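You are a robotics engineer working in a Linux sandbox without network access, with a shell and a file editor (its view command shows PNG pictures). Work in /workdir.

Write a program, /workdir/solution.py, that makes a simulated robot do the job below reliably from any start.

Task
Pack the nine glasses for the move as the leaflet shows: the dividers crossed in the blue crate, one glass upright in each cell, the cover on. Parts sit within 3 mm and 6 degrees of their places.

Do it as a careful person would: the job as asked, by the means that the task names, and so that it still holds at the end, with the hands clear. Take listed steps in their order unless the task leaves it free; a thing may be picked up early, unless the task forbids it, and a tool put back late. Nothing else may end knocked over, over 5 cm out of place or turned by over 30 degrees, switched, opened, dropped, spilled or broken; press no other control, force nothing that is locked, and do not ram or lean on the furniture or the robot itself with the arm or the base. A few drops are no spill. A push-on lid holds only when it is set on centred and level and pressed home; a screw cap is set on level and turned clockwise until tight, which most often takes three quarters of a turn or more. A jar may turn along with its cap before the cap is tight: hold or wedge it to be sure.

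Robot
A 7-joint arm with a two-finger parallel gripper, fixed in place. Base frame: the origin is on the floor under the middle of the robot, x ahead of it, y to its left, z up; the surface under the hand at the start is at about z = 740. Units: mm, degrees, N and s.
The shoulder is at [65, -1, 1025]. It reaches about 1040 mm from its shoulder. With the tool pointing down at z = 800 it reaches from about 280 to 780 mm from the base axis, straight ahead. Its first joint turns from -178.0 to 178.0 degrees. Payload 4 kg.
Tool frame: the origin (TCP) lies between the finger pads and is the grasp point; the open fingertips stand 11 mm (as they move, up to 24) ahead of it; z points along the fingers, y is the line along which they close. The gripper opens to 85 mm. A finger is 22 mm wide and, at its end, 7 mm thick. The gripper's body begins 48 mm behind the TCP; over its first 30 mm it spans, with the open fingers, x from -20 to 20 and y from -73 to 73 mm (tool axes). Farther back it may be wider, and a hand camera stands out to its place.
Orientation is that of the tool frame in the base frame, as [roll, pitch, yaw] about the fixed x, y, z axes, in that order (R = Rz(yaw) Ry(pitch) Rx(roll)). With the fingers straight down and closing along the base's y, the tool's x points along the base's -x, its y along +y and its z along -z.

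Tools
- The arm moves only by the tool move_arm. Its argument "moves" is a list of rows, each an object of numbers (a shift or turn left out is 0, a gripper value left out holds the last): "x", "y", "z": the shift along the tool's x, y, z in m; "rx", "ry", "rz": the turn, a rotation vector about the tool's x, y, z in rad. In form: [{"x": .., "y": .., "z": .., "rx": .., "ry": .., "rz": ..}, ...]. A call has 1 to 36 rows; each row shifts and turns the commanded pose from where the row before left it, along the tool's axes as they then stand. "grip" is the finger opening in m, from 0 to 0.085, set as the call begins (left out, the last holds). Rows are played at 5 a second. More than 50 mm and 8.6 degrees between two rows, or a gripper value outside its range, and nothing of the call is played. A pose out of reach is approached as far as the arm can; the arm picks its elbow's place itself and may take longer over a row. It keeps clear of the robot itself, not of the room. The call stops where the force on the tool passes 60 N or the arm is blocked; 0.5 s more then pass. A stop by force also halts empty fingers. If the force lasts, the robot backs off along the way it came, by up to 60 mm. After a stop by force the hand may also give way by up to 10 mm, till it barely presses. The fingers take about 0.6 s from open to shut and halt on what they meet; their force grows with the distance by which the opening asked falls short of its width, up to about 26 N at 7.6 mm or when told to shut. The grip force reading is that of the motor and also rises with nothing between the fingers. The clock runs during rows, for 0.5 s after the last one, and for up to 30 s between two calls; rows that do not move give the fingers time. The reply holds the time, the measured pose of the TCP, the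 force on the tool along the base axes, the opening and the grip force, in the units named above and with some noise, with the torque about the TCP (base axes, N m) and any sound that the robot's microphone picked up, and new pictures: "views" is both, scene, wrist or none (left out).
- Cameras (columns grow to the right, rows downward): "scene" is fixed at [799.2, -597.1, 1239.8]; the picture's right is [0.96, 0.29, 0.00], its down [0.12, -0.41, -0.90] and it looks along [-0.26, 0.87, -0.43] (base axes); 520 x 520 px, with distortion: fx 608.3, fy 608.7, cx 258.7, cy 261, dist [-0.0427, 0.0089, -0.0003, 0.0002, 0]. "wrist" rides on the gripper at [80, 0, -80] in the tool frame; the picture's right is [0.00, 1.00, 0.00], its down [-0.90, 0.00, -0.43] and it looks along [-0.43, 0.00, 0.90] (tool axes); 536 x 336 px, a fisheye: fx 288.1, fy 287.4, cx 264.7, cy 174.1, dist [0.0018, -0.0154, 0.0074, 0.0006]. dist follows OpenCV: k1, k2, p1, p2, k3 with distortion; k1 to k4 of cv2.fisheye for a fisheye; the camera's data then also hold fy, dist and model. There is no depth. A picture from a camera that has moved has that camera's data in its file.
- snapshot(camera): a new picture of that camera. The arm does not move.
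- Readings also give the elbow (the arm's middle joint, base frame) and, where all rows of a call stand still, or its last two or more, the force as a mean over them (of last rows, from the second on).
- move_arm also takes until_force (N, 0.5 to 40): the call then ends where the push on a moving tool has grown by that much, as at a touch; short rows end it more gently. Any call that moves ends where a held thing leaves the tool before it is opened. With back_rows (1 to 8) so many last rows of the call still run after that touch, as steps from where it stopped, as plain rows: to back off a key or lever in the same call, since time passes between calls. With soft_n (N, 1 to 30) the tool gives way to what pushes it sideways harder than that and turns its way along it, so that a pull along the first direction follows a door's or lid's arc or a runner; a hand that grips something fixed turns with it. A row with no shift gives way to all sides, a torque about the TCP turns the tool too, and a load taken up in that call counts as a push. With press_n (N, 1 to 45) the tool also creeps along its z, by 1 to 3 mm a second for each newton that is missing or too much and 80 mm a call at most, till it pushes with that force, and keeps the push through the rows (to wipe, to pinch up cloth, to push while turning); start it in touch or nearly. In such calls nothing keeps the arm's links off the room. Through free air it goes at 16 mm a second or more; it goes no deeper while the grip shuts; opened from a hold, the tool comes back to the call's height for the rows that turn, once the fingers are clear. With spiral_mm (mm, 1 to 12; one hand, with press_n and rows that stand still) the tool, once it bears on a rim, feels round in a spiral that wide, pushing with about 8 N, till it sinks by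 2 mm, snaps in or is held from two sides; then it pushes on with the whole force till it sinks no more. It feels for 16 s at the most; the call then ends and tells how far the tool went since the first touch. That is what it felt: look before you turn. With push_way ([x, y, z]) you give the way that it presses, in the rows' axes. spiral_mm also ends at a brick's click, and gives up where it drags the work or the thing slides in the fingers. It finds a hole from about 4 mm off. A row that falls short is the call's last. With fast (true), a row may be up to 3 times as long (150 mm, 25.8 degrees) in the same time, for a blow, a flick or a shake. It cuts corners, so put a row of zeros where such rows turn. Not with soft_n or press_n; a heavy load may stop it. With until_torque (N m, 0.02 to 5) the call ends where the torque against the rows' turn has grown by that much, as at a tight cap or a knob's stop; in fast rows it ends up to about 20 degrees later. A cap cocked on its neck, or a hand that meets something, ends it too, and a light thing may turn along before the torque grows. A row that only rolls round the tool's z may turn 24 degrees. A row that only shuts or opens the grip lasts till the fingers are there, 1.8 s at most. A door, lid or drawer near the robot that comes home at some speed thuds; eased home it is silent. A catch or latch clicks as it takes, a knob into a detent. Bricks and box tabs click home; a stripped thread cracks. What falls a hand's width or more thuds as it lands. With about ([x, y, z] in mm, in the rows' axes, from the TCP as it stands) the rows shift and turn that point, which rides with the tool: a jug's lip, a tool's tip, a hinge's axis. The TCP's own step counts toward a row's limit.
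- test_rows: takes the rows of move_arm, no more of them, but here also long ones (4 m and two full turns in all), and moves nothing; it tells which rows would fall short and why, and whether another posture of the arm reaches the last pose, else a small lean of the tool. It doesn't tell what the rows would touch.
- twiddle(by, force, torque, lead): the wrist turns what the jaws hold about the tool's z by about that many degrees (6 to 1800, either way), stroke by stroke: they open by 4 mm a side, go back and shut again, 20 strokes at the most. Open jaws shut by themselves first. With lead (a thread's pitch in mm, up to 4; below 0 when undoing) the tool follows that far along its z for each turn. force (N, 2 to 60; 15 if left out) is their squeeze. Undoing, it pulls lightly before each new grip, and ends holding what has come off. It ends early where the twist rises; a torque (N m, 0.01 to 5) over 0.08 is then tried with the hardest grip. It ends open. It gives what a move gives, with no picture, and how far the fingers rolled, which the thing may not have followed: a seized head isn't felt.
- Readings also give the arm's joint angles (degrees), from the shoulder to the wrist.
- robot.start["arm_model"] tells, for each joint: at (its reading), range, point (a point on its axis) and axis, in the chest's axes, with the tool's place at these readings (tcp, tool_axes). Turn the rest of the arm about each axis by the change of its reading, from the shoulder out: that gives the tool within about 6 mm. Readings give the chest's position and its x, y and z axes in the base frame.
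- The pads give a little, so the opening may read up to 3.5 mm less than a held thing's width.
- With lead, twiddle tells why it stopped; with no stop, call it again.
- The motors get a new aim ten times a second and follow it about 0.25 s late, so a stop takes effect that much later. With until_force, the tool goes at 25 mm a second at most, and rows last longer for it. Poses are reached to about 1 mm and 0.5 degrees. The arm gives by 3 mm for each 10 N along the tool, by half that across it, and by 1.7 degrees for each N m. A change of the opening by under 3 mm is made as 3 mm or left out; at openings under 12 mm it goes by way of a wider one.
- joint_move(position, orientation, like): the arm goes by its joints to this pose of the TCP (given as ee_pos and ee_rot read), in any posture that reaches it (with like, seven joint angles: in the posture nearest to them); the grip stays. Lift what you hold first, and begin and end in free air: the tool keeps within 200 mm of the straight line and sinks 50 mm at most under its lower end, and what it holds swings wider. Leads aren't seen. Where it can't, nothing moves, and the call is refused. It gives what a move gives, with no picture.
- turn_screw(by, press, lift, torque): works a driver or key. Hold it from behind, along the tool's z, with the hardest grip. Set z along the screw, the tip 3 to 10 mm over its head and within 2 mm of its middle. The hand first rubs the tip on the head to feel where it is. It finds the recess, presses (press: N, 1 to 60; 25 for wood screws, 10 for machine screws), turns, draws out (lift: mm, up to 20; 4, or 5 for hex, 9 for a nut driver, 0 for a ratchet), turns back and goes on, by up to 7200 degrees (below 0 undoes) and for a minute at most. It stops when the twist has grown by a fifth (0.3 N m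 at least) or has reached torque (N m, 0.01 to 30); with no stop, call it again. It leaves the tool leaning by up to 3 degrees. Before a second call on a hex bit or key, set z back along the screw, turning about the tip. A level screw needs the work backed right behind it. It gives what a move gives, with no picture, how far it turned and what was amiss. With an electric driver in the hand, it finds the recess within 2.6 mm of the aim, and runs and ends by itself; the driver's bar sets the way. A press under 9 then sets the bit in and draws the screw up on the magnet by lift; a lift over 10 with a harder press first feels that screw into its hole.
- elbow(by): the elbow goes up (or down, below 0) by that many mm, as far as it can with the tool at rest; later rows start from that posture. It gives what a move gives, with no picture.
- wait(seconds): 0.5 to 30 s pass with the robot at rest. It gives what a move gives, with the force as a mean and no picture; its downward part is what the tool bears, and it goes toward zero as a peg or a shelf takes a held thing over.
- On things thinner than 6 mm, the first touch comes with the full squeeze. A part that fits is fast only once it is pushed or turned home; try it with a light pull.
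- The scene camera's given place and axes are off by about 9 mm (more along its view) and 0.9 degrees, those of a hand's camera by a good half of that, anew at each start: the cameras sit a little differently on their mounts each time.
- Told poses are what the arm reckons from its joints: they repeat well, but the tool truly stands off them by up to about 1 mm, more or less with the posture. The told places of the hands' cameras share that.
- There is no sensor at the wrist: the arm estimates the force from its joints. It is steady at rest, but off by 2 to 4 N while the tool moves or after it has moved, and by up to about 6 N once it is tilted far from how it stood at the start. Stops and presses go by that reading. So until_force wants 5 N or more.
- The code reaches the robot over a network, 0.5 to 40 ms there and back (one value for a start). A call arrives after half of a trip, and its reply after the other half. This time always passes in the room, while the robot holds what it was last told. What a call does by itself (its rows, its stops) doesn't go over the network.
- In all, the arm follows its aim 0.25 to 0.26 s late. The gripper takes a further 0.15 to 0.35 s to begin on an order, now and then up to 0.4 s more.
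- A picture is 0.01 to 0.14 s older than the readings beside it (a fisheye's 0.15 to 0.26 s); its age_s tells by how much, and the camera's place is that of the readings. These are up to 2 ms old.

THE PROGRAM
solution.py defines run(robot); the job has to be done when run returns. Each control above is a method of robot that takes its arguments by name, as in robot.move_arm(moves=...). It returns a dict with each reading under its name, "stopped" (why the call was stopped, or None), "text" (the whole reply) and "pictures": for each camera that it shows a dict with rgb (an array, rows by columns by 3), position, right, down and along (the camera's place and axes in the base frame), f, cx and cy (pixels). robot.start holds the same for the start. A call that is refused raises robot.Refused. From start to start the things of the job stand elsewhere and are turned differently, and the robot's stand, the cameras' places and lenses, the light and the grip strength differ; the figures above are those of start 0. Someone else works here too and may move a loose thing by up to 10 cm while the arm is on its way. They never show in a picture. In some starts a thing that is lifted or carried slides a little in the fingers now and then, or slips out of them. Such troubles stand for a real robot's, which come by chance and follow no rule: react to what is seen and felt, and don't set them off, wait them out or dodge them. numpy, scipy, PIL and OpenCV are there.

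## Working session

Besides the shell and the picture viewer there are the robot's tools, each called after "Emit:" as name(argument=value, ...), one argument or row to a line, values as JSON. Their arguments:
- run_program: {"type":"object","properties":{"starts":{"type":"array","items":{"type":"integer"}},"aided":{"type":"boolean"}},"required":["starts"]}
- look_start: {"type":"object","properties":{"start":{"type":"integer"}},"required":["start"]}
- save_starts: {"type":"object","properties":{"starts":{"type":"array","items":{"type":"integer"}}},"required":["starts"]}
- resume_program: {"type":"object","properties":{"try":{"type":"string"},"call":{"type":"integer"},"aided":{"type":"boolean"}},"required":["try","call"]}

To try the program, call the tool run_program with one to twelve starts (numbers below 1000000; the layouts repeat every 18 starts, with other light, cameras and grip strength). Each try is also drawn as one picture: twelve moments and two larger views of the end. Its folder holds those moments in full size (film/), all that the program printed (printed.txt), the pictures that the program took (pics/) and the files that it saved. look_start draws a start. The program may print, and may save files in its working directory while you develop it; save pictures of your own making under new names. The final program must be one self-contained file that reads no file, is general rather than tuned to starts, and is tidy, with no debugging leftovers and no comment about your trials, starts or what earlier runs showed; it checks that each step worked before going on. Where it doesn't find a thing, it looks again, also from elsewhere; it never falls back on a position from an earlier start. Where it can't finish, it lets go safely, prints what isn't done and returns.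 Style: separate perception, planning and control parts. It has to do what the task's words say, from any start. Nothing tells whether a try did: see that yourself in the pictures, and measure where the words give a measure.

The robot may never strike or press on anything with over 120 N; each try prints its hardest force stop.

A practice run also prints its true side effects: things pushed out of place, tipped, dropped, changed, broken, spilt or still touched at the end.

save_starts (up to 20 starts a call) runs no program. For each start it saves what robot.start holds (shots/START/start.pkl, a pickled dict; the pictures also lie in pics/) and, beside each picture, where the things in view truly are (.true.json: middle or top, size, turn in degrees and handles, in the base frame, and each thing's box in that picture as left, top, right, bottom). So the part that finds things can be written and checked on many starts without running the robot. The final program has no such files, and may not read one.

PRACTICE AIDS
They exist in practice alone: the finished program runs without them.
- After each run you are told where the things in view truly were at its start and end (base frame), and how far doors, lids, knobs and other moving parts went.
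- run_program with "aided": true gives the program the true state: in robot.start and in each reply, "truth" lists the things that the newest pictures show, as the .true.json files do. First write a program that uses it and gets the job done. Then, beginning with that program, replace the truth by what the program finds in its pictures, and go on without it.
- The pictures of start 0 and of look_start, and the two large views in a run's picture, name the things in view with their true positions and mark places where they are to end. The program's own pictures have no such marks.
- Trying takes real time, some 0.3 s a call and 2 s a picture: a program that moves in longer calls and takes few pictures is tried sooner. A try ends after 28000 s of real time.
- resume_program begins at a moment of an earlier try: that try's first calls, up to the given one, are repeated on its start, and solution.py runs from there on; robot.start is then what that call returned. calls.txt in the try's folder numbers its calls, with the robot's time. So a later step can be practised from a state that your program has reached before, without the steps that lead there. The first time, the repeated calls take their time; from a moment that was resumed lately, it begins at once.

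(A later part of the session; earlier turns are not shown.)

```bash
cd /workdir/dev; cat parts/head.py parts/consts.py parts/job.py
```

```text
"""Packs nine glasses into a crate: two pairs of crossed dividers, one glass to each cell, then the cover."""

from contextlib import suppress
from functools import partial
from itertools import product

import cv2
import numpy as np
from scipy import ndimage
from scipy.optimize import differential_evolution, least_squares
from scipy.spatial.transform import Rotation
# --------------------------------------------------------------------------------------
# Sizes (mm) and settings
# --------------------------------------------------------------------------------------

# The kit. The crate's frame has its origin in the middle of the rim and its x axis towards the rack of dividers.
TABLE_GUESS, BOARD_THICKNESS = 740.0, 12.0
RIM_HEIGHT, RIM_HALF, BASE_HALF = 52.4, 90.85, 93.0
LEDGE_DEPTH, LEDGE_HALF, FLOOR_DEPTH = 20.7, 99.75, 47.4
CELL_PITCH, GLASS_PITCH = 59.0, 59.3
DIVIDER_LENGTH, DIVIDER_HEIGHT, DIVIDER_THICKNESS, DIVIDER_CUT = 173.0, 50.0, 4.0, 4.0
GLASS_RADIUS, GLASS_FOOT, GLASS_HEIGHT = 24.9, 23.2, 77.5
COVER_HALF, COVER_HEIGHT, COVER_SEAT = 96.6, 56.0, 37.6
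KNOB_RADIUS, KNOB_STEM, KNOB_HEIGHT = 18.45, 15.2, 28.0

# In the crate's frame: the room for the hand, the stage on which lying glasses are stood up,
# and the height over the rim that clears everything on the bench.
BENCH_LOW, BENCH_HIGH = np.array([-575.0, -600.0]), np.array([700.0, 280.0])
STAGE_MIDDLE, STAGE_HALF = np.array([-260.0, 0.0]), np.array([80.0, 120.0])
CLEAR_HEIGHT = 44.0

# How far the parts are lifted, and how far over their seats they are lined up.
DIVIDER_RISE, DIVIDER_HOVER = CLEAR_HEIGHT + RIM_HEIGHT, DIVIDER_HEIGHT + 10
GLASS_HOVER = CLEAR_HEIGHT + FLOOR_DEPTH
COVER_HOVER = CLEAR_HEIGHT + COVER_HEIGHT - COVER_SEAT

# The arm's plain posture (its joints from the second on), and how far over the rim the hand then stands.
PLAIN_POSTURE, HOME_HEIGHT = (15.0, 0.0, 95.0, 0.0, 70.0, 0.0), 200.0

# The leans of the fingers that a grasp may have, and the turns at which they fit between packed glasses.
TILTS, DIAGONALS = (0, 6, 12, 18), (45, 135, 225, 315)

# Finger openings for going round a divider (standing, flat, overhanging), a glass (across, by its ends) and the knob.
DIVIDER_OPENING, FLAT_OPENING, SCOOP_OPENING = 18.0, 58.0, 66.0
GLASS_OPENING, END_OPENING = 66.0, 85.0
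KNOB_OPENING = 62.0

# How far a fallen divider is laid over the cover's edge, so that a finger can get under it.
OVERHANG = 19.0

# With the hand's camera calibrated on the crate, a part looks this much lower than the hand finds it.
LOOKS_LOWER = 1.4

# For each colour channel: the least fall across a part's outline that counts as an edge, per pixel.
LEAST_FALL = {"blue": 4.0, "brown": 4.0, "green": 1.3, "light": 2.5}

# Views of the crate for calibration (turn, distance, tilt, offset to the side), and spots round it to look down on.
CALIBRATION_VIEWS = [(120, 200, 25, 0), (60, 200, 0, 0), (0, 260, 25, 90), (0, 260, 25, -90), (-60, 200, 0, 0),
                     (-120, 200, 25, 0)]
RACK_SPOTS = [(130, -45), (250, -45)]
BENCH_SPOTS = [(260, -90), (200, 90), (0, -110), (-200, 90), (-260, -110), (-420, 90), (-460, -100)]

# Slanted views of a spot (turn, tilt), from which a glass in any attitude can be made out.
ALL_ROUND_VIEWS = [(-135, 10), (-90, -12), (-35, -5), (35, -5), (90, -12), (135, 10)]
# --------------------------------------------------------------------------------------
# Control: the job
# --------------------------------------------------------------------------------------

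class GiveUp(Exception):
    """A step failed again and again."""


def need(condition, trouble):
    if not condition:
        raise Setback(trouble)


def fitted(fit, least, trouble):
    need(fit.match > least, trouble)
    return fit.pose


class Job:
    """Packs the crate step by step, and keeps what is known of the things on the bench."""

    def __init__(self, robot):
        self.planner = Planner(robot.start)
        self.arm = Arm(robot, self.planner)
        self.crate = self.cover = self.origin = self.divider_spot = None
        self.dividers, self.seated, self.glasses, self.packed = [], [], [], {}
        self.attempt = 0
        self.steps = [("readying the arm", partial(self.arm.unwind, self.rim + HOME_HEIGHT)),
                      ("finding the crate", self.locate_crate)]
        self.steps += [(f"divider {k + 1}", partial(self.set_divider, *seat)) for k, seat in enumerate(DIVIDER_SEATS)]
        self.steps += [(f"glass {k + 1}", partial(self.pack_glass, k)) for k in range(len(GLASS_SEATS))]
        self.steps += [("checking the cells", self.check_cells), ("the cover", self.put_cover)]

    def work(self):
        """Takes the steps in their order; one that meets a setback is tried again, with a fresh look."""
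        while self.steps:
            name, step = self.steps[0]
            for self.attempt in range(10):
                try:
                    step()
                    break
                except Setback as setback:
                    print(f"{name}: {setback}")
                    self.let_go()
            else:
                raise GiveUp(name)
            self.steps.pop(0)

    @property
    def rim(self):
        return TABLE_GUESS + BOARD_THICKNESS + RIM_HEIGHT if self.crate is None else self.crate.p[2]

    @property
    def board(self):
        return self.rim - RIM_HEIGHT

    @property
    def all_dividers(self):
        return self.seated + [divider for divider, _ in self.dividers]

    @property
    def all_glasses(self):
        return self.glasses + list(self.packed.values())

    def obstacles(self, but=None):
        """Points on the things that the hand has to keep off."""
        things = [(CRATE, self.crate), (CRATE_WALLS, self.crate)] + [(GLASS, glass) for glass in self.all_glasses]
        things += [(DIVIDER, divider) for divider in self.all_dividers]
        if self.cover is not None:
            things += [(COVER, self.cover), (KNOB, self.cover)]
        return np.concatenate([pose(solid.points[::3 if solid in (GLASS, DIVIDER) else 1])
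                               for solid, pose in things if pose is not but])

    # Looking round

    def go(self, goal, opening):
        """Takes the empty hand to a pose, over everything on the bench."""
        if self.arm.contorted:
            self.arm.unwind(self.rim + HOME_HEIGHT)
        top = max([self.rim + CLEAR_HEIGHT] + [GLASS.heights(glass)[1] for glass in self.glasses])
        self.arm.travel(goal, top + 35, opening)
        return self.arm.view()

    def look(self, target, distance, heading, tilt=25):
        """A view of a point; each new attempt at a step takes it from a little elsewhere."""
        aside = 10 * min(self.attempt, 3) * direction(140 * self.attempt)
        return self.go(self.planner.viewpoint(target + aside, distance, heading, tilt, self.arm.seat), END_OPENING)

    def look_down(self, spots, distance=300):
        return [self.look(self.crate([x, y, 0]), distance, self.crate.yaw + 90) for x, y in spots]

    def search_crate(self):
        """Looks for the crate where the fixed camera shows blue, and else all over the bench."""
        spots = [spot_crate(self.arm.view("scene"), self.rim)]
        spots += [self.planner.ahead(bearing, 520, self.rim) for bearing in (0, 45, 90, -45)]
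        for spot in spots:
            for _ in range(2):
                if spot is not None:
                    view = self.look(spot, 330, self.planner.bearing(spot))
                    crate = find_crate(view, self.rim)
                    if crate is not None:
                        return crate, view
                    spot = spot_crate(view, self.rim)
        raise Setback("the crate is not in sight")

    def locate_crate(self):
        """Finds the crate and the side of its rack, calibrates the hand's camera and surveys the bench."""
        crate, overview = self.search_crate()
        bearing = self.planner.bearing(crate.p)
        views = [overview] + [self.look(crate.p + aside * direction(bearing + 90), distance, bearing + turn, tilt)
                              for turn, distance, tilt, aside in CALIBRATION_VIEWS]
        right = bearing - 90 + wrap(crate.yaw - bearing, 90)
        for turn in (0, 180, 90, -90):
            self.crate = level(crate.p, right + turn)
            rack = self.look_down(RACK_SPOTS)
            self.arm.mount, self.crate, matches = calibrate(views + rack, self.crate)
            need(np.median(matches) > 0.7, "the views of the crate do not agree")
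            rack.append(overview)
            self.dividers = [(divider, slots_up(rack, divider)) for divider in find_dividers(rack, self.crate)]
            if len(self.dividers) >= 4:
                self.note_bench(rack + self.look_down(BENCH_SPOTS))
                return
        raise Setback("the dividers are not in sight")

    def note_bench(self, views):
        self.glasses = find_glasses(views, self.crate)
        self.cover = find_cover(views, self.crate)

    def check_crate(self):
        """A view of the crate from above, in which it is found anew."""
        view, = self.look_down([(0, -20)], 260)
        crate = refit_crate([view], self.crate) or find_crate(view, self.rim) or self.search_crate()[0]
        self.crate = level(crate.p, self.crate.yaw + wrap(crate.yaw - self.crate.yaw, 90)).at_height(self.rim)
        return view

    # Taking and putting down

    def surround(self, grasp, opening, rise):
        """Goes round a part with the open fingers."""
        self.origin = grasp, opening, rise
        self.arm.settle(grasp.backed(min(np.linalg.norm(grasp.p - self.arm.pose.p), 50)), 0.6)
        need(not self.arm.touch(grasp), "the fingers met something on their way to the part")

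    def carry(self, goal):
        self.arm.travel(goal, self.arm.pose.p[2] + self.origin[2])

    def align(self, seat, held, hover, measure, in_crate=True):
        """Steers the held part over its seat; gives the tool pose at which it will sit there."""
        for _ in range(3):
            view = self.arm.view()
            if in_crate:
                crate = refit_crate([view], self.crate)
                need(crate is not None, "the crate is not where it was")
                self.crate = crate
            part = fitted(measure([view], view.tool @ held), 0.3, "the part does not sit in the fingers as it did")
            held = view.tool.inverse() @ part
            goal = self.crate @ seat @ part.inverse() @ self.arm.pose
            error = self.arm.pose.inverse() @ goal.raised(hover)
            self.arm.settle(goal.raised(hover))
            if np.linalg.norm(error.p) < 3 and error.angle < 2:
                break
        return goal

    def lower(self, goal, slide):
        """Lowers the held part until it rests, and lets go; it may have slid down in the fingers by up to slide."""
        self.arm.touch(goal.raised(-6))
        if self.arm.pose.p[2] - goal.p[2] > 3:
            self.arm.move(self.arm.pose.raised(4))
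            self.arm.touch(goal.raised(-6))
        need(self.arm.pose.p[2] - goal.p[2] < slide, "the part does not go all the way down")
        self.arm.open(self.origin[1])

    def let_go(self):
        """Puts back what the hand holds, or else sets it down where it is, and draws the hand back."""
        arm = self.arm
        if arm.width is not None:
            grasp, _, rise = self.origin
            with suppress(Setback):
                arm.travel(grasp.raised(min(rise, 60)), grasp.p[2] + rise)
        if arm.width is not None:
            with suppress(Setback):
                arm.touch(arm.pose.at_height(self.origin[0].p[2] - 14))
        with suppress(Setback):
            if self.origin is not None and arm.opening < self.origin[1] - 3:
                arm.open(self.origin[1])
            if arm.pose.p[2] < self.rim + CLEAR_HEIGHT + 30:
                arm.move(arm.pose.backed(50), step=20.0)

    # The dividers

    def divider_in(self, seat):
        """The divider in or near a place, seen from straight above and from the side, and whether it sits there."""
        place = self.crate @ seat
        heading = self.planner.outwards(place.p, place.yaw, 180)
        fit = fit_divider_top([self.look(place([0, aside, 0]), 220, heading, 10) for aside in (0, 80)], place)
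        if fit.match < 0.45:
            return None, False
        error = place.inverse() @ fit.pose
        return fit.pose, np.linalg.norm(error.p) < 3 and error.angle < 3

    def search_divider(self):
        """Looks for a divider in any attitude: where the last one was handled, then at the crate and at the rack."""
        self.dividers = [item for item in self.dividers if on_edge(item[0])]
        for spot in (self.divider_spot, self.crate([40, 0, 0]), self.crate([200, 0, 0])):
            if spot is not None and len(self.all_dividers) < len(DIVIDER_SEATS):
                x, y, _ = self.crate.inverse()(spot)
                views = self.look_down([(x - 110, y - 45), (x, y), (x + 110, y - 45)], 260)
                if stray := find_stray_divider(views, spot, self.all_dividers, self.board):
                    self.dividers.append((stray, slots_up(views, stray)))
                    return

    def fetch_divider(self, up):
        """Takes a divider with its slots up or down; gives how it sits in the hand."""
        for _ in range(5):
            if held := self.advance_divider(up):
                return held
            self.search_divider()
        raise Setback("the divider does not come to stand")

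    def advance_divider(self, up):
        """Brings a fallen divider a step on, or else takes a standing one; gives None if none is held yet."""
        order = sorted(self.dividers, key=lambda item: (on_edge(item[0]), np.linalg.norm(item[0].p - self.crate.p)))
        if order and not on_edge(order[0][0]):
            self.search_cover()
        for divider, slots in order:
            around = self.obstacles(but=divider), self.crate
            flat = lying_frame(divider, flip=slots != up)
            if on_edge(divider):
                if slots == up and (grasp := self.planner.divider_grasp(divider, *around)):
                    return self.grip_divider(divider, grasp, up)
            elif way := self.planner.steepening(divider, *around):
                return self.push_divider(divider, way)
            elif way := self.planner.righting(divider, *around):
                return self.right_divider(divider, way)
            elif plan := self.planner.scooping(flat, self.cover, *around):
                return self.scoop_divider(divider, *plan)
            elif plan := self.planner.laying_out(flat, self.cover, *around):
                return self.lay_out_divider(divider, *plan)
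            elif way := self.planner.dragging(flat, *around):
                return self.drag_divider(divider, way)
        raise Setback("no divider that can be taken is in sight")

    def approach_divider(self, divider, grasp, opening, back):
        """Goes to just before a divider, whose place is not known from then on; gives a view of it."""
< truncated lines 309-352 >
...und(seen @ divider.inverse() @ grasp, opening, rise)

    def lay_out_divider(self, divider, grasp, goal):
        """Takes a fallen divider across its long edges and lays it on the cover, with its top edge overhanging."""
        self.surround_flat(divider, grasp, FLAT_OPENING, lift(DIVIDER, divider, self.crate))
        self.arm.shut(DIVIDER_HEIGHT)
        self.carry(goal.raised(45))
        fit = fit_cover([self.arm.view()], self.cover, (4, 4, 0, 0, 0, 3), (12, 5, 2))
        goal = fitted(fit, 0.22, "the cover has moved") @ self.cover.inverse() @ goal
        self.divider_spot = goal.p
        self.arm.settle(goal.raised(15))
        self.lower(goal, 10)
        self.arm.move(self.arm.pose.backed(50), step=20.0)

    def scoop_divider(self, divider, grasp, goal, upright):
        """Lifts the overhanging edge of a divider on one finger, stands it on the cover and takes it deeper."""
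        self.surround_flat(divider, grasp, SCOOP_OPENING, 70)
        self.arm.move(self.arm.pose.raised(8), step=3.0)
        self.arm.shut(DIVIDER_THICKNESS)
        self.arm.move(self.arm.pose.raised(25), goal.raised(35), step=15.0)
        self.arm.settle(goal.raised(35))
        need(self.arm.touch(goal.raised(-6)), "the divider does not come to stand on the cover")
        self.arm.open(DIVIDER_OPENING)
        self.surround(self.arm.pose.at_height(upright.p[2] + DIVIDER_HEIGHT / 2 - 8), DIVIDER_OPENING, 50)
        self.arm.shut(DIVIDER_THICKNESS)
        return self.arm.pose.inverse() @ upright

    def set_divider(self, seat, up):
        """Puts a divider into its place in the crate, unless one already sits there."""
        if self.attempt:
            self.check_crate()
            divider, seated = self.divider_in(seat)
            if seated:
                self.seated.append(divider)
                return
            if divider is None:
                self.search_divider()
            else:
                self.dividers.append((divider, up))
        held = self.fetch_divider(up)

        seat = self.planner.turned_seat(self.crate, seat, held, (0, 180), DIVIDER_RISE)
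        need(seat is not None, "the divider's place is out of reach")
        self.carry((self.crate @ seat @ held.inverse()).raised(DIVIDER_HOVER))
        self.lower(self.align(seat, held, DIVIDER_HOVER, fit_divider), 14)
        self.arm.move(self.arm.pose.backed(50), step=20.0, rest=0)
        divider, seated = self.divider_in(seat)
        need(seated, "the divider does not sit in its place")
        self.seated.append(divider)

    # The glasses

    def replace_glass(self, old, *new):
        self.glasses = [glass for glass in self.glasses if glass is not old] + list(new)

    def close_in(self, glass, grasp, opening, back):
        """Goes to just before a grasp and finds the glass there; gives None if it lies the other way round."""
        view = self.go(grasp.backed(back), opening)
        fit = fit_glass([view], glass, self.board, 6, (12, 5, 2), trust=0.12)
        least = 0.3 if perched(glass, self.board) else 0.4 if lies(glass) else 0.55
        seen = fitted(fit, least, "the glass has moved")
        self.replace_glass(glass, seen)
        need(not unknown_glass(view, self.all_glasses, seen.p), "another glass has come near")
        return seen if seen.R[:, 2] @ glass.R[:, 2] > 0 else None

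    def recount(self):
        """Looks anew which cells hold a glass, and where the other glasses are."""
        view = self.check_crate()
        fits = {cell: fit_rim([view], self.crate @ seat) for cell, seat in enumerate(GLASS_SEATS)}
        self.packed = {cell: fit.pose for cell, fit in fits.items() if fit.match > 0.55 - 0.25 * (cell in self.packed)}
        self.note_bench([view] + self.look_down(BENCH_SPOTS))
        for x in (0, -200, 200, -400):
            if len(self.all_glasses) < len(GLASS_SEATS):
                self.search_glass(self.crate([x, 0, 30]))

    def search_glass(self, spot):
        """Looks from all sides for a glass that is perched on other things."""
        bearing = self.planner.bearing(spot)
        views = [self.look(spot, 240, bearing + turn, tilt) for turn, tilt in ALL_ROUND_VIEWS]
        if glass := find_perched_glass(views, spot, self.all_glasses, self.board):
            self.glasses.append(glass)

    def pack_glass(self, cell):
        if self.attempt:
            self.recount()
        if cell in self.packed:
            self.centre_glass(self.check_crate(), cell)
        else:
            self.fill_cell(cell)

    def fill_cell(self, cell):
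        for _ in range(6):
            self.advance_glass(cell)
            if cell in self.packed:
                return
        raise Setback("the glass does not come to stand")

    def advance_glass(self, cell):
        """Packs a standing glass, or else brings another a step on; a perched one is in the way, and comes first."""
        glasses = [glass for glass in self.glasses if perched(glass, self.board)] or self.glasses
        for glass in sorted(glasses, key=lambda pose: (not mouth_up(pose), np.linalg.norm(pose.p - self.crate.p))):
            around = self.obstacles(but=glass), self.crate
            if mouth_up(glass) and (grasp := self.planner.glass_grasp(glass, GLASS_SEATS[cell], *around)):
                return self.insert_glass(glass, grasp, cell)
            if plan := self.planner.standing_up(glass, *around):
                return self.stand_up(glass, *plan)
            if glass.R[2, 2] < 0.95 and (plan := self.planner.bringing_over(glass, *around)):
                return self.bring_over(glass, *plan)
        raise Setback("no glass that can be taken is in sight")

    def take_glass(self, glass, grasp, opening, width, rise):
        """Goes round a glass, makes sure that it is still there and shuts the fingers."""
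        self.surround(grasp, opening, rise)
        seen = fitted(fit_resting_glass([self.arm.view()], glass), 0.2, "the glass is not between the fingers")
        need(np.linalg.norm(seen.p - glass.p) < 6, "the glass has moved")
        self.arm.shut(width)

    def hold_glass(self, guess):
        """Where a glass that has not been lifted yet sits in the fingers that have shut on it."""
        view = self.arm.view()
        seen = fitted(fit_resting_glass([view], guess), 0.18, "the glass is not between the fingers")
        return view.tool.inverse() @ seen

    def insert_glass(self, glass, grasp, cell):
        """Takes a standing glass and sets it into a cell."""
        seen = self.close_in(glass, grasp, GLASS_OPENING, 50)
        if seen is None:
            return
        rise = lift(GLASS, seen, self.crate)
        self.take_glass(seen, grasp_moved(grasp, glass, seen), GLASS_OPENING, 2 * GLASS_RADIUS, rise)
        held = self.hold_glass(glass_pose(seen.p, seen.R[:, 2], grasp.R[:, 0]))
        self.replace_glass(seen)

        seat = self.planner.turned_seat(self.crate, GLASS_SEATS[cell], held, DIAGONALS, GLASS_HOVER)
        need(seat is not None, "the cell is out of reach")
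        self.carry((self.crate @ seat @ held.inverse()).raised(GLASS_HOVER))
        self.lower(self.align(seat, held, GLASS_HOVER, fit_held_glass), 15)
        self.arm.move(self.arm.pose.backed(75), rest=3)
        self.centre_glass(self.arm.view(), cell)

    def note_cell(self, views, cell, least=0.5):
        """Finds the glass in a cell; gives the shift that would take it to the middle."""
        place = self.crate @ GLASS_SEATS[cell]
        self.packed[cell] = fitted(fit_rim(views, place), least, "no glass stands in the cell")
        return place.p - self.packed[cell].p

    def centre_glass(self, view, cell):
        """Checks a glass in its cell, and sets it nearer to the middle if it is off."""
        for tolerance in (1.6, 1.6, 2.0, np.inf):
            self.crate = refit_crate([view], self.crate) or self.crate
            if np.linalg.norm(self.note_cell([view], cell)) < tolerance:
                return
            view = self.shift_glass(cell)

    def shift_glass(self, cell):
        """Lifts a glass off the floor of its cell and sets it down in the middle; gives a view of it there."""
        glass = self.packed[cell]
        grasp = self.planner.glass_grasp(glass, GLASS_SEATS[cell], self.obstacles(but=glass), self.crate)
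        need(grasp is not None, "there is no room to take the glass again")
        self.crate = refit_crate([self.go(grasp.backed(75), GLASS_OPENING)], self.crate) or self.crate
        self.surround(grasp, GLASS_OPENING, 10)
        self.arm.shut(2 * GLASS_RADIUS)
        goal = self.arm.pose.shifted(self.note_cell([self.arm.view()], cell, 0.15))
        self.arm.move(self.arm.pose.raised(5), step=10.0)
        self.arm.settle(goal.raised(5))
        self.lower(goal, 15)
        self.arm.move(self.arm.pose.backed(75), rest=3)
        return self.arm.view()

    def bring_over(self, glass, grasp, opening, goal, place):
        """Lays a glass on the free stage beside the crate, with its mouth towards the crate."""
        seen = self.close_in(glass, grasp, opening, 70)
        if seen is None:
            return
        width = GLASS_HEIGHT if opening == END_OPENING else GLASS_RADIUS + GLASS_FOOT
        self.take_glass(seen, grasp_moved(grasp, glass, seen), opening, width, lift(GLASS, seen, self.crate))
        self.carry(goal.raised(20))
        self.lower(goal, 15)
        self.arm.move(self.arm.pose.backed(50), step=20.0)
        self.replace_glass(seen, place)

    def stand_up(self, glass, grasp, upright):
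        """Takes a lying glass aslant, turns it by a quarter turn and stands it where it lay."""
        seen = self.close_in(glass, grasp, GLASS_OPENING, 60)
        if seen is None:
            return
        self.take_glass(seen, grasp_moved(grasp, glass, seen), GLASS_OPENING, GLASS_RADIUS + GLASS_FOOT, 45)
        held = self.hold_glass(seen)
        self.carry((upright @ held.inverse()).raised(15))
        self.lower(self.align(self.crate.inverse() @ upright, held, 15, fit_held_glass, in_crate=False), 15)
        self.arm.move(self.arm.pose.backed(60), step=20.0)
        self.replace_glass(seen, upright)

    def check_cells(self):
        """Looks at the filled crate from both sides; packs a cell that is empty and centres a glass that is off."""
        if self.attempt:
            self.recount()
        for cell in range(len(GLASS_SEATS)):
            if cell not in self.packed:
                self.fill_cell(cell)
        views = [self.look(self.crate.p, 230, self.planner.bearing(self.crate.p) + turn) for turn in (-90, 90)]
        self.crate = refit_crate(views, self.crate) or self.crate
        shifts = [self.note_cell(views, cell) for cell in range(len(GLASS_SEATS))]
        for cell, shift in enumerate(shifts):
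            if np.linalg.norm(shift) > 2.2:
                self.centre_glass(self.shift_glass(cell), cell)

    # The cover

    def cover_offset(self):
        """Looks across the crate from two corners; tells how the cover sits off its place, if it is there."""
        heading = self.planner.outwards(self.crate.p, self.crate.yaw + 45, 90)
        views = [self.look(self.crate.p, 300, heading + turn, -10) for turn in (-90, 90)]
        self.crate = refit_crate(views, self.crate, 0.15) or self.crate
        fit = fit_cover(views, self.crate @ COVER_PLACE, (3, 3, 3, 2, 2, 3), (10, 5, 2))
        if fit.match < 0.5:
            return None
        self.cover = fit.pose
        return (self.crate @ COVER_PLACE).inverse() @ fit.pose

    def search_cover(self):
        near = (300, -60) if self.cover is None else self.crate.inverse()(self.cover.p)[:2]
        self.cover = (find_cover(self.look_down([np.add(near, shift) for shift in ((-70, 0), (70, 0))]), self.crate)
                      or find_cover(self.look_down(BENCH_SPOTS + RACK_SPOTS), self.crate))
        need(self.cover is not None, "the cover is not in sight")

    def take_cover(self):
        """Takes the cover by its knob; gives how it sits in the hand."""
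        grasp = self.planner.cover_grasp(self.cover, self.crate)
        need(grasp is not None, "the cover is out of reach")
        view = self.go(grasp.backed(45), KNOB_OPENING)
        seen = fitted(fit_cover([view], self.cover, (6, 6, 2, 1, 1, 5), (12, 5, 2)), 0.5, "the cover has moved")
        rise = lift(COVER, seen, self.crate)
        self.surround(seen @ self.cover.inverse() @ grasp, KNOB_OPENING, rise)
        self.arm.shut(2 * KNOB_RADIUS)
        return self.arm.pose.inverse() @ seen

    def move_cover(self, place):
        """Sets the cover down at a place given in the crate's frame."""
        held = self.take_cover()
        seat = self.planner.turned_seat(self.crate, place, held, (0, 90, 180, 270), COVER_HOVER)
        need(seat is not None, "the cover's place is out of reach")
        self.carry((self.crate @ seat @ held.inverse()).raised(COVER_HOVER))
        self.lower(self.align(seat, held, COVER_HOVER, fit_held_cover, in_crate=False), 10)
        self.arm.move(self.arm.pose.backed(60), step=20.0)

    def clear_crate(self):
        """Sets a cover that has come down on the crate aside, and checks the glasses that it may have struck."""
        self.search_cover()
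        if near_crate(self.cover.p, self.crate):
            self.move_cover(COVER_ASIDE)
        self.check_cells()

    def put_cover(self):
        """Sets the cover on the crate, checks how it sits and sets it right if it is off."""
        offset = self.cover_offset() if self.attempt else None
        if offset is None or offset.p[2] > 6:
            if self.attempt:
                self.clear_crate()
            if self.cover is None:
                self.search_cover()
            self.move_cover(COVER_PLACE)
            offset = self.cover_offset()
        for tolerance in (1.5, 1.8, 2.2):
            need(offset is not None and offset.p[2] < 3, "the cover does not sit on the crate")
            if np.linalg.norm(offset.p[:2]) < tolerance and offset.angle < 3:
                return
            self.shift_cover(self.crate @ COVER_PLACE @ self.cover.inverse())
            offset = self.cover_offset()
        need(offset is not None and np.linalg.norm(offset.p) < 3, "the cover does not sit on the crate")

    def shift_cover(self, change):
        """Lifts the cover off its ledge and sets it down again, moved by a small change."""
        self.take_cover()
        grasp = self.origin[0]
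        self.arm.move(grasp.raised(6), step=10.0)
        self.arm.settle((change @ grasp).raised(6))
        self.lower(change @ grasp, 10)
        self.arm.move(self.arm.pose.backed(60), step=20.0)


def run(robot):
    """Packs the crate; where that cannot be finished, lets go and tells what is left."""
    job = Job(robot)
    try:
        job.work()
        print("The crate is packed.")
    except (GiveUp, robot.Refused):
        with suppress(robot.Refused):
            job.let_go()
        print("Not done:", ", ".join(name for name, _ in job.steps))
```

```bash
cd /workdir/dev; python build.py inj3.py; sed -n 240,295p parts/job.py; cat parts/control.py
```

```text
1869 lines
                return self.drag_divider(divider, way)
        raise Setback("no divider that can be taken is in sight")

    def approach_divider(self, divider, grasp, opening, back):
        """Goes to just before a divider, whose place is not known from then on; gives a view of it."""
        self.dividers = [item for item in self.dividers if item[0] is not divider]
        self.divider_spot = divider.p
        return self.go(grasp.backed(back), opening)

    def grip_divider(self, divider, grasp, up):
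        """Takes a standing divider and sets it level, which frees it if it was wedged."""
        view = self.approach_divider(divider, grasp, DIVIDER_OPENING, 90)
        seen = fitted(fit_divider([view], divider), 0.6, "the divider has moved")
        if not self.attempt:
            need(slots_up([view], seen, 0.83) == up, "the divider's slots do not point as they did")
        self.surround(seen @ divider.inverse() @ grasp, DIVIDER_OPENING, DIVIDER_RISE)
        self.arm.shut(DIVIDER_THICKNESS)
        held = self.arm.pose.inverse() @ seen
        levelled = level(seen.p, seen.yaw).raised(DIVIDER_LENGTH / 2 * abs(seen.R[2, 0]))
        self.arm.move(levelled @ held.inverse(), step=10.0)
        return held

    def right_divider(self, divider, way):
        """Tips a leaning divider upright and leaves it standing."""
        self.approach_divider(divider, way[0], DIVIDER_OPENING, 50)
        self.surround(way[0], DIVIDER_OPENING, 0)
        self.arm.move(*way[1:], step=2.0)
        self.arm.open(0.0)
        self.arm.open(DIVIDER_OPENING)
        self.arm.move(self.arm.pose.backed(50), step=20.0)

    def push_divider(self, divider, way):
        """Pushes the foot of a leaning divider along with the shut fingers."""
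        self.approach_divider(divider, way[0], 0.0, 60)
        self.surround(way[0], 0.0, 0)
        self.arm.touch(way[1])
        self.arm.move(way[0], way[0].backed(60), step=20.0)

    def drag_divider(self, divider, way):
        """Presses the shut fingers on a fallen divider and drags it along."""
        self.approach_divider(divider, way[0], 0.0, 40)
        need(self.arm.touch(way[0].backed(-8)), "the divider has moved")
        self.arm.move(self.arm.pose.shifted(way[1].p - way[0].p), step=2.0, press_n=5)
        self.arm.move(self.arm.pose.backed(50), step=20.0)

    def surround_flat(self, divider, grasp, opening, rise):
        view = self.approach_divider(divider, grasp, opening, 60)
        seen = fitted(fit_flat_divider([view], divider), 0.4, "the divider has moved")
        self.surround(seen @ divider.inverse() @ grasp, opening, rise)

    def lay_out_divider(self, divider, grasp, goal):
        """Takes a fallen divider across its long edges and lays it on the cover, with its top edge overhanging."""
        self.surround_flat(divider, grasp, FLAT_OPENING, lift(DIVIDER, divider, self.crate))
        self.arm.shut(DIVIDER_HEIGHT)
        self.carry(goal.raised(45))
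        fit = fit_cover([self.arm.view()], self.cover, (4, 4, 0, 0, 0, 3), (12, 5, 2))
# --------------------------------------------------------------------------------------
# Control: the arm
# --------------------------------------------------------------------------------------

class Setback(Exception):
    """A step did not go as planned; it may be tried again."""


class Arm:
    """Moves the tool to poses given in the base frame, and takes pictures."""

    def __init__(self, robot, planner):
        self.robot, self.planner = robot, planner
        self.note(robot.start)
        self.seat = self.pose.inverse() @ told_pose(robot.start["pictures"]["wrist"])
        self.mount = np.zeros(6)
        self.width = None

    def note(self, reply):
        self.pose = Pose(Rotation.from_euler("xyz", reply["ee_rot"], degrees=True).as_matrix(), reply["ee_pos"])
        self.opening = reply["opening"]
        self.joints = reply["joint angles"]
        self.stopped = reply["stopped"]

    @property
    def contorted(self):
        """Whether the shoulder has swung far round, the elbow far down or the wrist has flipped over."""
        swing = wrap(self.joints[0] - self.planner.bearing(self.pose.p))
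        return abs(swing) > 90 or abs(self.joints[2]) > 100 or self.joints[5] < 12

    def unwind(self, height):
        """Takes the empty hand up to a height, and the arm into its plain posture: elbow up, wrist untwisted."""
        self.rise(height)
        bearing = self.planner.bearing(self.pose.p)
        home = self.planner.ahead(bearing, 400, height)
        with suppress(self.robot.Refused):
            self.note(self.robot.joint_move(position=home.tolist(), orientation=[180.0, 0.0, bearing],
                                            like=[bearing, *PLAIN_POSTURE]))

    def rows(self, start, goal, step):
        """Rows from one pose to another; the hand turns the way that its last joint allows.

        With a part in it, the hand's lean turns along, so that the part stays level. Empty, it leans
        over by the shortest way, which keeps the wrist from straightening.
        """
        planner = self.planner
        wound = planner.wrist_turn(start)
        if abs(wound) > 160:
            wound = self.joints[6] + wrap(wound - self.joints[6])
        turn = planner.wrist_turn(goal) - wound + wrap(planner.bearing(goal.p) - planner.bearing(start.p))
        swing = 0 if self.width is None else turn
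        lean = turn_z(-swing) @ goal.lean - start.lean
        count = int(max(np.linalg.norm(goal.p - start.p) / step, (abs(turn) + np.linalg.norm(lean)) / 7.5)) + 1
        weights = np.ones(count) if count < 3 else np.r_[0.5, np.ones(count - 1), 0.5]
        rows, last = [], start
        for s in np.cumsum(weights) / weights.sum():
            upright = tool_pose(start.p + s * (goal.p - start.p), start.heading + s * turn)
            pose = Pose(turn_by(turn_z(s * swing) @ (start.lean + s * lean)) @ upright.R, upright.p)
            change = last.inverse() @ pose
            values = np.r_[change.p / 1000, Rotation.from_matrix(change.R).as_rotvec()]
            rows.append(dict(zip(("x", "y", "z", "rx", "ry", "rz"), map(float, values))))
            last = pose
        return rows

    def play(self, goals, step, rest, **options):
        """Goes through the poses in straight lines; tells whether the move was stopped."""
        rows, last = [], self.pose
        for goal in goals:
            rows += self.rows(last, goal, step)
            last = goal
        rows += [{"x": 0.0}] * rest
        for first in range(0, len(rows), 36):
            self.note(self.robot.move_arm(moves=rows[first:first + 36], **options))
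            if self.stopped:
                break
        stopped = self.stopped
        if self.width is not None:
            if stopped:
                self.note(self.robot.wait(seconds=0.5))
            if self.opening < self.width - min(self.width / 2, 6):
                self.width = None
                raise Setback("the part slipped out of the fingers")
        return bool(stopped)

    def move(self, *goals, step=40.0, rest=2, **options):
        if self.play(goals, step, rest, **options):
            raise Setback("a move through free air was stopped")

    def touch(self, goal):
        """Goes slowly towards a pose; tells whether it met something."""
        return self.play([goal], 5.0, 0, until_force=8)

    def settle(self, goal, tolerance=0.3):
        """Goes to a pose nearby and trims away what the tool is still off it."""
        for _ in range(4):
            error = self.pose.inverse() @ goal
            if np.linalg.norm(error.p) < tolerance and error.angle < tolerance:
                return
            self.move(goal, step=20.0)
        if np.linalg.norm(self.pose.p - goal.p) > 2:
            raise Setback("the arm cannot reach the pose")

    def rise(self, height):
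        if self.pose.p[2] < height - 5:
            self.move(self.pose.at_height(height), step=25.0, rest=0)

    def travel(self, goal, height, opening=None):
        """Goes to a pose by way of a safe height."""
        self.rise(height)
        way = [goal.at_height(height)] if goal.p[2] < height - 5 else []
        self.move(*way, goal, rest=3, **({} if opening is None else {"grip": opening / 1000}))

    def open(self, opening):
        self.width = None
        self.move(rest=1, grip=opening / 1000)
        self.move()

    def shut(self, width):
        """Shuts the fingers on a part of about this width."""
        self.open(0.0)
        if not -min(width / 2, 4) < self.opening - width < 3:
            raise Setback("the fingers did not close on the part")
        self.width = self.opening

    def view(self, camera="wrist"):
        return View(self.robot.snapshot(camera=camera)["pictures"][camera], self.seat, self.opening, self.mount)
```

Emit:
run_program(
  starts=[92,93,94,95],
  aided=true,
)

```text
start 92: the program ran to its end; ended at 670 s after 322 calls; force stops 0; side effects: none; picture: runs/035_start92/film.png
truly, at the start (base frame, mm): card divider middle [610.0, 104.0, 777.0], turned 45.0 degrees; card divider middle [632.0, 82.0, 777.0], turned 45.0 degrees; card divider middle [654.0, 60.0, 777.0], turned 45.0 degrees; card divider middle [676.0, 38.0, 777.0], turned 45.0 degrees; juice glass middle [191.0, 361.0, 791.0], turned -45.0 degrees; juice glass middle [243.0, 405.0, 791.0], turned -32.0 degrees; juice glass middle [254.0, 613.0, 764.0], turned -137.0 degrees; juice glass middle [248.0, 288.0, 791.0], turned 132.0 degrees; juice glass middle [310.0, 361.0, 791.0], turned -45.0 degrees; juice glass middle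 [369.0, 420.0, 791.0], turned -45.0 degrees; juice glass middle [217.0, 574.0, 764.0], turned 37.0 degrees; juice glass middle [122.0, 491.0, 764.0], turned 40.0 degrees; juice glass middle [428.0, 361.0, 791.0], turned -45.0 degrees; crate cover middle [718.0, -117.0, 794.0], turned -147.0 degrees
truly, at the end (base frame, mm): card divider middle [530.0, 226.0, 782.0], turned -45.0 degrees; card divider middle [487.0, 185.0, 782.0], turned -45.0 degrees; card divider middle [529.0, 184.0, 782.0], turned 45.0 degrees; card divider middle [695.0, 19.0, 764.0], turned 33.0 degrees; juice glass middle [191.0, 361.0, 791.0], turned -45.0 degrees; juice glass middle [243.0, 405.0, 791.0], turned -32.0 degrees; juice glass middle [254.0, 613.0, 764.0], turned -137.0 degrees; juice glass middle [248.0, 288.0, 791.0], turned 132.0 degrees; juice glass middle [310.0, 361.0, 791.0], turned -45.0 degrees; juice glass middle [369.0, 420.0, 791.0], turned -45.0 degrees; juice glass middle [217.0, 574.0, 764.0], turned 37.0 degrees; juice glass middle [122.0, 491.0, 764.0], turned 40.0 degrees; juice glass middle [428.0, 361.0, 791.0], turned -45.0 degrees; crate cover middle [718.0, -117.0, 794.0], turned -147.0 degrees; black work board middle [534.0, 180.0, 754.0], turned -45.0 degrees; glass crate middle [509.0, 205.0, 779.0], turned -45.0 degrees
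DROP 4 1
divider 4: injected drop
  found [([262.0, 0.0, -22.0], 57, False)] truth []
  found [([266.0, -2.0, -41.0], 84, False)] truth [([265.0, -2.0, -40.0], 34.0, 90)]
  found [([265.0, -2.0, -41.0], 84, True)] truth [([264.0, -2.0, -40.0], 33.0, 90)]
  found [([264.0, -2.0, -41.0], 84, False)] truth [([263.0, -1.0, -40.0], 33.0, 90)]
  found [([264.0, -2.0, -41.0], 84, False)] truth [([263.0, -1.0, -40.0], 33.0, 90)]
  found [([263.0, -2.0, -41.0], 84, False)] truth [([263.0, -1.0, -40.0], 33.0, 90)]
divider 4: the divider does not come to stand
  found [([264.0, -2.0, -41.0], 84, True)] truth [([263.0, -1.0, -40.0], 33.0, 90)]
  found [([264.0, -2.0, -41.0], 84, True)] truth [([263.0, -1.0, -40.0], 33.0, 90)]
  found [([263.0, -2.0, -41.0], 84, True)] truth [([263.0, -1.0, -40.0], 33.0, 90)]
  found [([263.0, -2.0, -41.0], 84, True)] truth [([262.0, -1.0, -40.0], 33.0, 90)]
  found [([263.0, -2.0, -41.0], 84, True)] truth [([262.0, -1.0, -40.0], 33.0, 90)]
  found [([263.0, -2.0, -41.0], 84, True)] truth [([262.0, -1.0, -40.0], 33.0, 90)]
divider 4: the divider does not come to stand
  found [([263.0, -1.0, -41.0], 84, False)] truth [([262.0, -0.0, -40.0], 33.0, 90)]
Not done: divider 4, glass 1, glass 2, glass 3, glass 4, glass 5, glass 6, glass 7, glass 8, glass 9, checking the cells, the cover
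elbow [-310. -515.  395.] time 670.0 j7 139.1 pics 108

start 93: the program ran to its end; ended at 348 s after 203 calls; force stops 0; side effects: none; picture: runs/035_start93/film.png
truly, at the start (base frame, mm): card divider middle [646.0, 69.0, 777.0], turned 45.0 degrees; card divider middle [667.0, 47.0, 777.0], turned 45.0 degrees; card divider middle [689.0, 25.0, 777.0], turned 45.0 degrees; card divider middle [711.0, 3.0, 777.0], turned 45.0 degrees; juice glass middle [238.0, 323.0, 791.0], turned -152.0 degrees; juice glass middle [282.0, 407.0, 791.0], turned -135.0 degrees; juice glass middle [345.0, 444.0, 791.0], turned -45.0 degrees; juice glass middle [286.0, 266.0, 791.0], turned -45.0 degrees; juice glass middle [345.0, 325.0, 791.0], turned -45.0 degrees; juice glass middle [404.0, 385.0, 791.0], turned -45.0 degrees; juice glass middle [489.0, 18.0, 791.0], turned 60.0 degrees; juice glass middle [396.0, 250.0, 791.0], turned 143.0 degrees; juice glass middle [464.0, 325.0, 791.0], turned -45.0 degrees; crate cover middle [811.0, -135.0, 794.0], turned -176.0 degrees; glass crate middle [544.0, 170.0, 779.0], turned -45.0 degrees
truly, at the end (base frame, mm): card divider middle [565.0, 191.0, 782.0], turned -45.0 degrees; card divider middle [523.0, 148.0, 782.0], turned -45.0 degrees; card divider middle [566.0, 148.0, 782.0], turned 45.0 degrees; card divider middle [523.0, 190.0, 782.0], turned 45.0 degrees; juice glass middle [238.0, 323.0, 791.0], turned -152.0 degrees; juice glass middle [282.0, 407.0, 791.0], turned -135.0 degrees; juice glass middle [345.0, 444.0, 791.0], turned -45.0 degrees; juice glass middle [286.0, 266.0, 791.0], turned -45.0 degrees; juice glass middle [345.0, 325.0, 791.0], turned -45.0 degrees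; juice glass middle [404.0, 385.0, 791.0], turned -45.0 degrees; juice glass middle [489.0, 18.0, 791.0], turned 60.0 degrees; juice glass middle [396.0, 250.0, 791.0], turned 143.0 degrees; juice glass middle [464.0, 325.0, 791.0], turned -45.0 degrees; crate cover middle [811.0, -135.0, 794.0], turned -176.0 degrees; glass crate middle [544.0, 170.0, 779.0], turned -45.0 degrees; black work board middle [569.0, 145.0, 754.0], turned -45.0 degrees
DROP 1 1
divider 1: injected drop
  found [([164.0, -0.0, -15.0], 36, True)] truth [([164.0, -1.0, -14.0], 45.0, 35)]
  found [([171.0, 0.0, -12.0], 11, True)] truth [([171.0, -0.0, -11.0], 45.0, 11)]
  found [([166.0, 0.0, -12.0], 0, True)] truth [([167.0, -1.0, -11.0], 45.0, 0)]
dividers [([-1.0, 29.0, -22.0], -45.0, 0), ([-0.0, -31.0, -22.0], -45.0, 0), ([30.0, -1.0, -22.0], 45.0, 180), ([-30.0, -2.0, -22.0], 45.0, 180)]
Not done: glass 1
elbow [-277. -541.  420.] time 347.6 j7 129.7 pics 53

start 94: the program ran to its end; ended at 352 s after 207 calls; force stops 0; side effects: none; picture: runs/035_start94/film.png
truly, at the start (base frame, mm): card divider middle [539.0, 175.0, 777.0], turned 45.0 degrees; card divider middle [561.0, 153.0, 777.0], turned 45.0 degrees; card divider middle [583.0, 131.0, 777.0], turned 45.0 degrees; card divider middle [605.0, 109.0, 777.0], turned 45.0 degrees; juice glass middle [95.0, 480.0, 791.0], turned -55.0 degrees; juice glass middle [216.0, 513.0, 791.0], turned -31.0 degrees; juice glass middle [181.0, 678.0, 764.0], turned 41.0 degrees; juice glass middle [180.0, 372.0, 791.0], turned -45.0 degrees; juice glass middle [239.0, 431.0, 791.0], turned -45.0 degrees; juice glass middle [298.0, 491.0, 791.0], turned -45.0 degrees; juice glass middle [230.0, 287.0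, 791.0], turned -102.0 degrees; juice glass middle [274.0, 220.0, 791.0], turned -133.0 degrees; juice glass middle [358.0, 431.0, 791.0], turned -45.0 degrees; crate cover middle [745.0, 20.0, 794.0], turned 54.0 degrees; glass crate middle [438.0, 276.0, 779.0], turned -45.0 degrees; black work board middle [463.0, 251.0, 754.0], turned -45.0 degrees
truly, at the end (base frame, mm): card divider middle [459.0, 297.0, 782.0], turned -45.0 degrees; card divider middle [417.0, 254.0, 782.0], turned -45.0 degrees; card divider middle [459.0, 254.0, 782.0], turned 45.0 degrees; card divider middle [416.0, 296.0, 782.0], turned 45.0 degrees; juice glass middle [95.0, 480.0, 791.0], turned -55.0 degrees; juice glass middle [216.0, 513.0, 791.0], turned -31.0 degrees; juice glass middle [181.0, 678.0, 764.0], turned 41.0 degrees; juice glass middle [180.0, 372.0, 791.0], turned -45.0 degrees; juice glass middle [239.0, 431.0, 791.0], turned -45.0 degrees; juice glass middle [298.0, 491.0, 791.0], turned -45.0 degrees; juice glass middle [230.0, 287.0, 791.0], turned -102.0 degrees; juice glass middle [274.0, 220.0, 791.0], turned -133.0 degrees; juice glass middle [358.0, 431.0, 791.0], turned -45.0 degrees; crate cover middle [745.0, 20.0, 794.0], turned 54.0 degrees; glass crate middle [438.0, 276.0, 779.0], turned -45.0 degrees; black work board middle [463.0, 251.0, 754.0], turned -45.0 degrees
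DROP 1 1
divider 1: injected drop
  found [([161.0, -1.0, -16.0], 37, True)] truth [([162.0, -1.0, -15.0], 45.0, 36)]
  found [([169.0, -1.0, -12.0], 11, True)] truth [([170.0, -2.0, -11.0], 45.0, 10)]
  found [([165.0, -1.0, -13.0], 0, True)] truth [([165.0, -1.0, -11.0], 45.0, 0)]
dividers [([-1.0, 29.0, -22.0], -45.0, 0), ([-0.0, -31.0, -22.0], -45.0, 0), ([29.0, -1.0, -22.0], 45.0, 180), ([-31.0, -2.0, -22.0], 45.0, 180)]
Not done: glass 1
elbow [-261. -538.  455.] time 352.2 j7 132.9 pics 53

start 95: the program ran to its end; ended at 349 s after 202 calls; force stops 0; side effects: none; picture: runs/035_start95/film.png
truly, at the start (base frame, mm): card divider middle [504.0, 210.0, 777.0], turned 45.0 degrees; card divider middle [526.0, 188.0, 777.0], turned 45.0 degrees; card divider middle [548.0, 166.0, 777.0], turned 45.0 degrees; card divider middle [570.0, 144.0, 777.0], turned 45.0 degrees; juice glass middle [62.0, 464.0, 791.0], turned 146.0 degrees; juice glass middle [122.0, 548.0, 791.0], turned -128.0 degrees; juice glass middle [204.0, 585.0, 791.0], turned -45.0 degrees; juice glass middle [134.0, 382.0, 791.0], turned -55.0 degrees; juice glass middle [195.0, 448.0, 791.0], turned -81.0 degrees; juice glass middle [263.0, 526.0, 791.0], turned -45.0 degrees; juice glass middle [215.0, 262.0, 791.0], turned 92.0 degrees; juice glass middle [281.0, 199.0, 791.0], turned -134.0 degrees; juice glass middle [322.0, 467.0, 791.0], turned -45.0 degrees; crate cover middle [684.0, 36.0, 794.0], turned 73.0 degrees; glass crate middle [403.0, 311.0, 779.0], turned -45.0 degrees; black work board middle [428.0, 286.0, 754.0], turned -45.0 degrees
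truly, at the end (base frame, mm): card divider middle [424.0, 332.0, 782.0], turned -45.0 degrees; card divider middle [382.0, 290.0, 782.0], turned -45.0 degrees; card divider middle [424.0, 289.0, 782.0], turned 45.0 degrees; card divider middle [382.0, 332.0, 782.0], turned -135.0 degrees; juice glass middle [62.0, 464.0, 791.0], turned 146.0 degrees; juice glass middle [122.0, 548.0, 791.0], turned -128.0 degrees; juice glass middle [204.0, 586.0, 791.0], turned -45.0 degrees; juice glass middle [134.0, 382.0, 791.0], turned -55.0 degrees; juice glass middle [195.0, 448.0, 791.0], turned -81.0 degrees; juice glass middle [263.0, 526.0, 791.0], turned -45.0 degrees; juice glass middle [215.0, 262.0, 791.0], turned 92.0 degrees; juice glass middle [281.0, 199.0, 791.0], turned -134.0 degrees; juice glass middle [322.0, 467.0, 791.0], turned -45.0 degrees; crate cover middle [684.0, 36.0, 794.0], turned 73.0 degrees; glass crate middle [403.0, 311.0, 779.0], turned -45.0 degrees; black work board middle [428.0, 286.0, 754.0], turned -45.0 degrees
DROP 1 1
divider 1: injected drop
  found [([162.0, 0.0, -17.0], 38, True)] truth [([162.0, 1.0, -15.0], 45.0, 37)]
  found [([170.0, 0.0, -12.0], 12, True)] truth [([171.0, 1.0, -11.0], 45.0, 12)]
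  found [([165.0, 0.0, -11.0], 1, True)] truth [([166.0, 1.0, -11.0], 45.0, 0)]
dividers [([1.0, 30.0, -22.0], -45.0, 0), ([1.0, -30.0, -22.0], -45.0, 0), ([31.0, -1.0, -22.0], 45.0, 180), ([-29.0, 0.0, -22.0], -135.0, 180)]
Not done: glass 1
elbow [-241. -548.  459.] time 349.5 j7 136.3 pics 53
```

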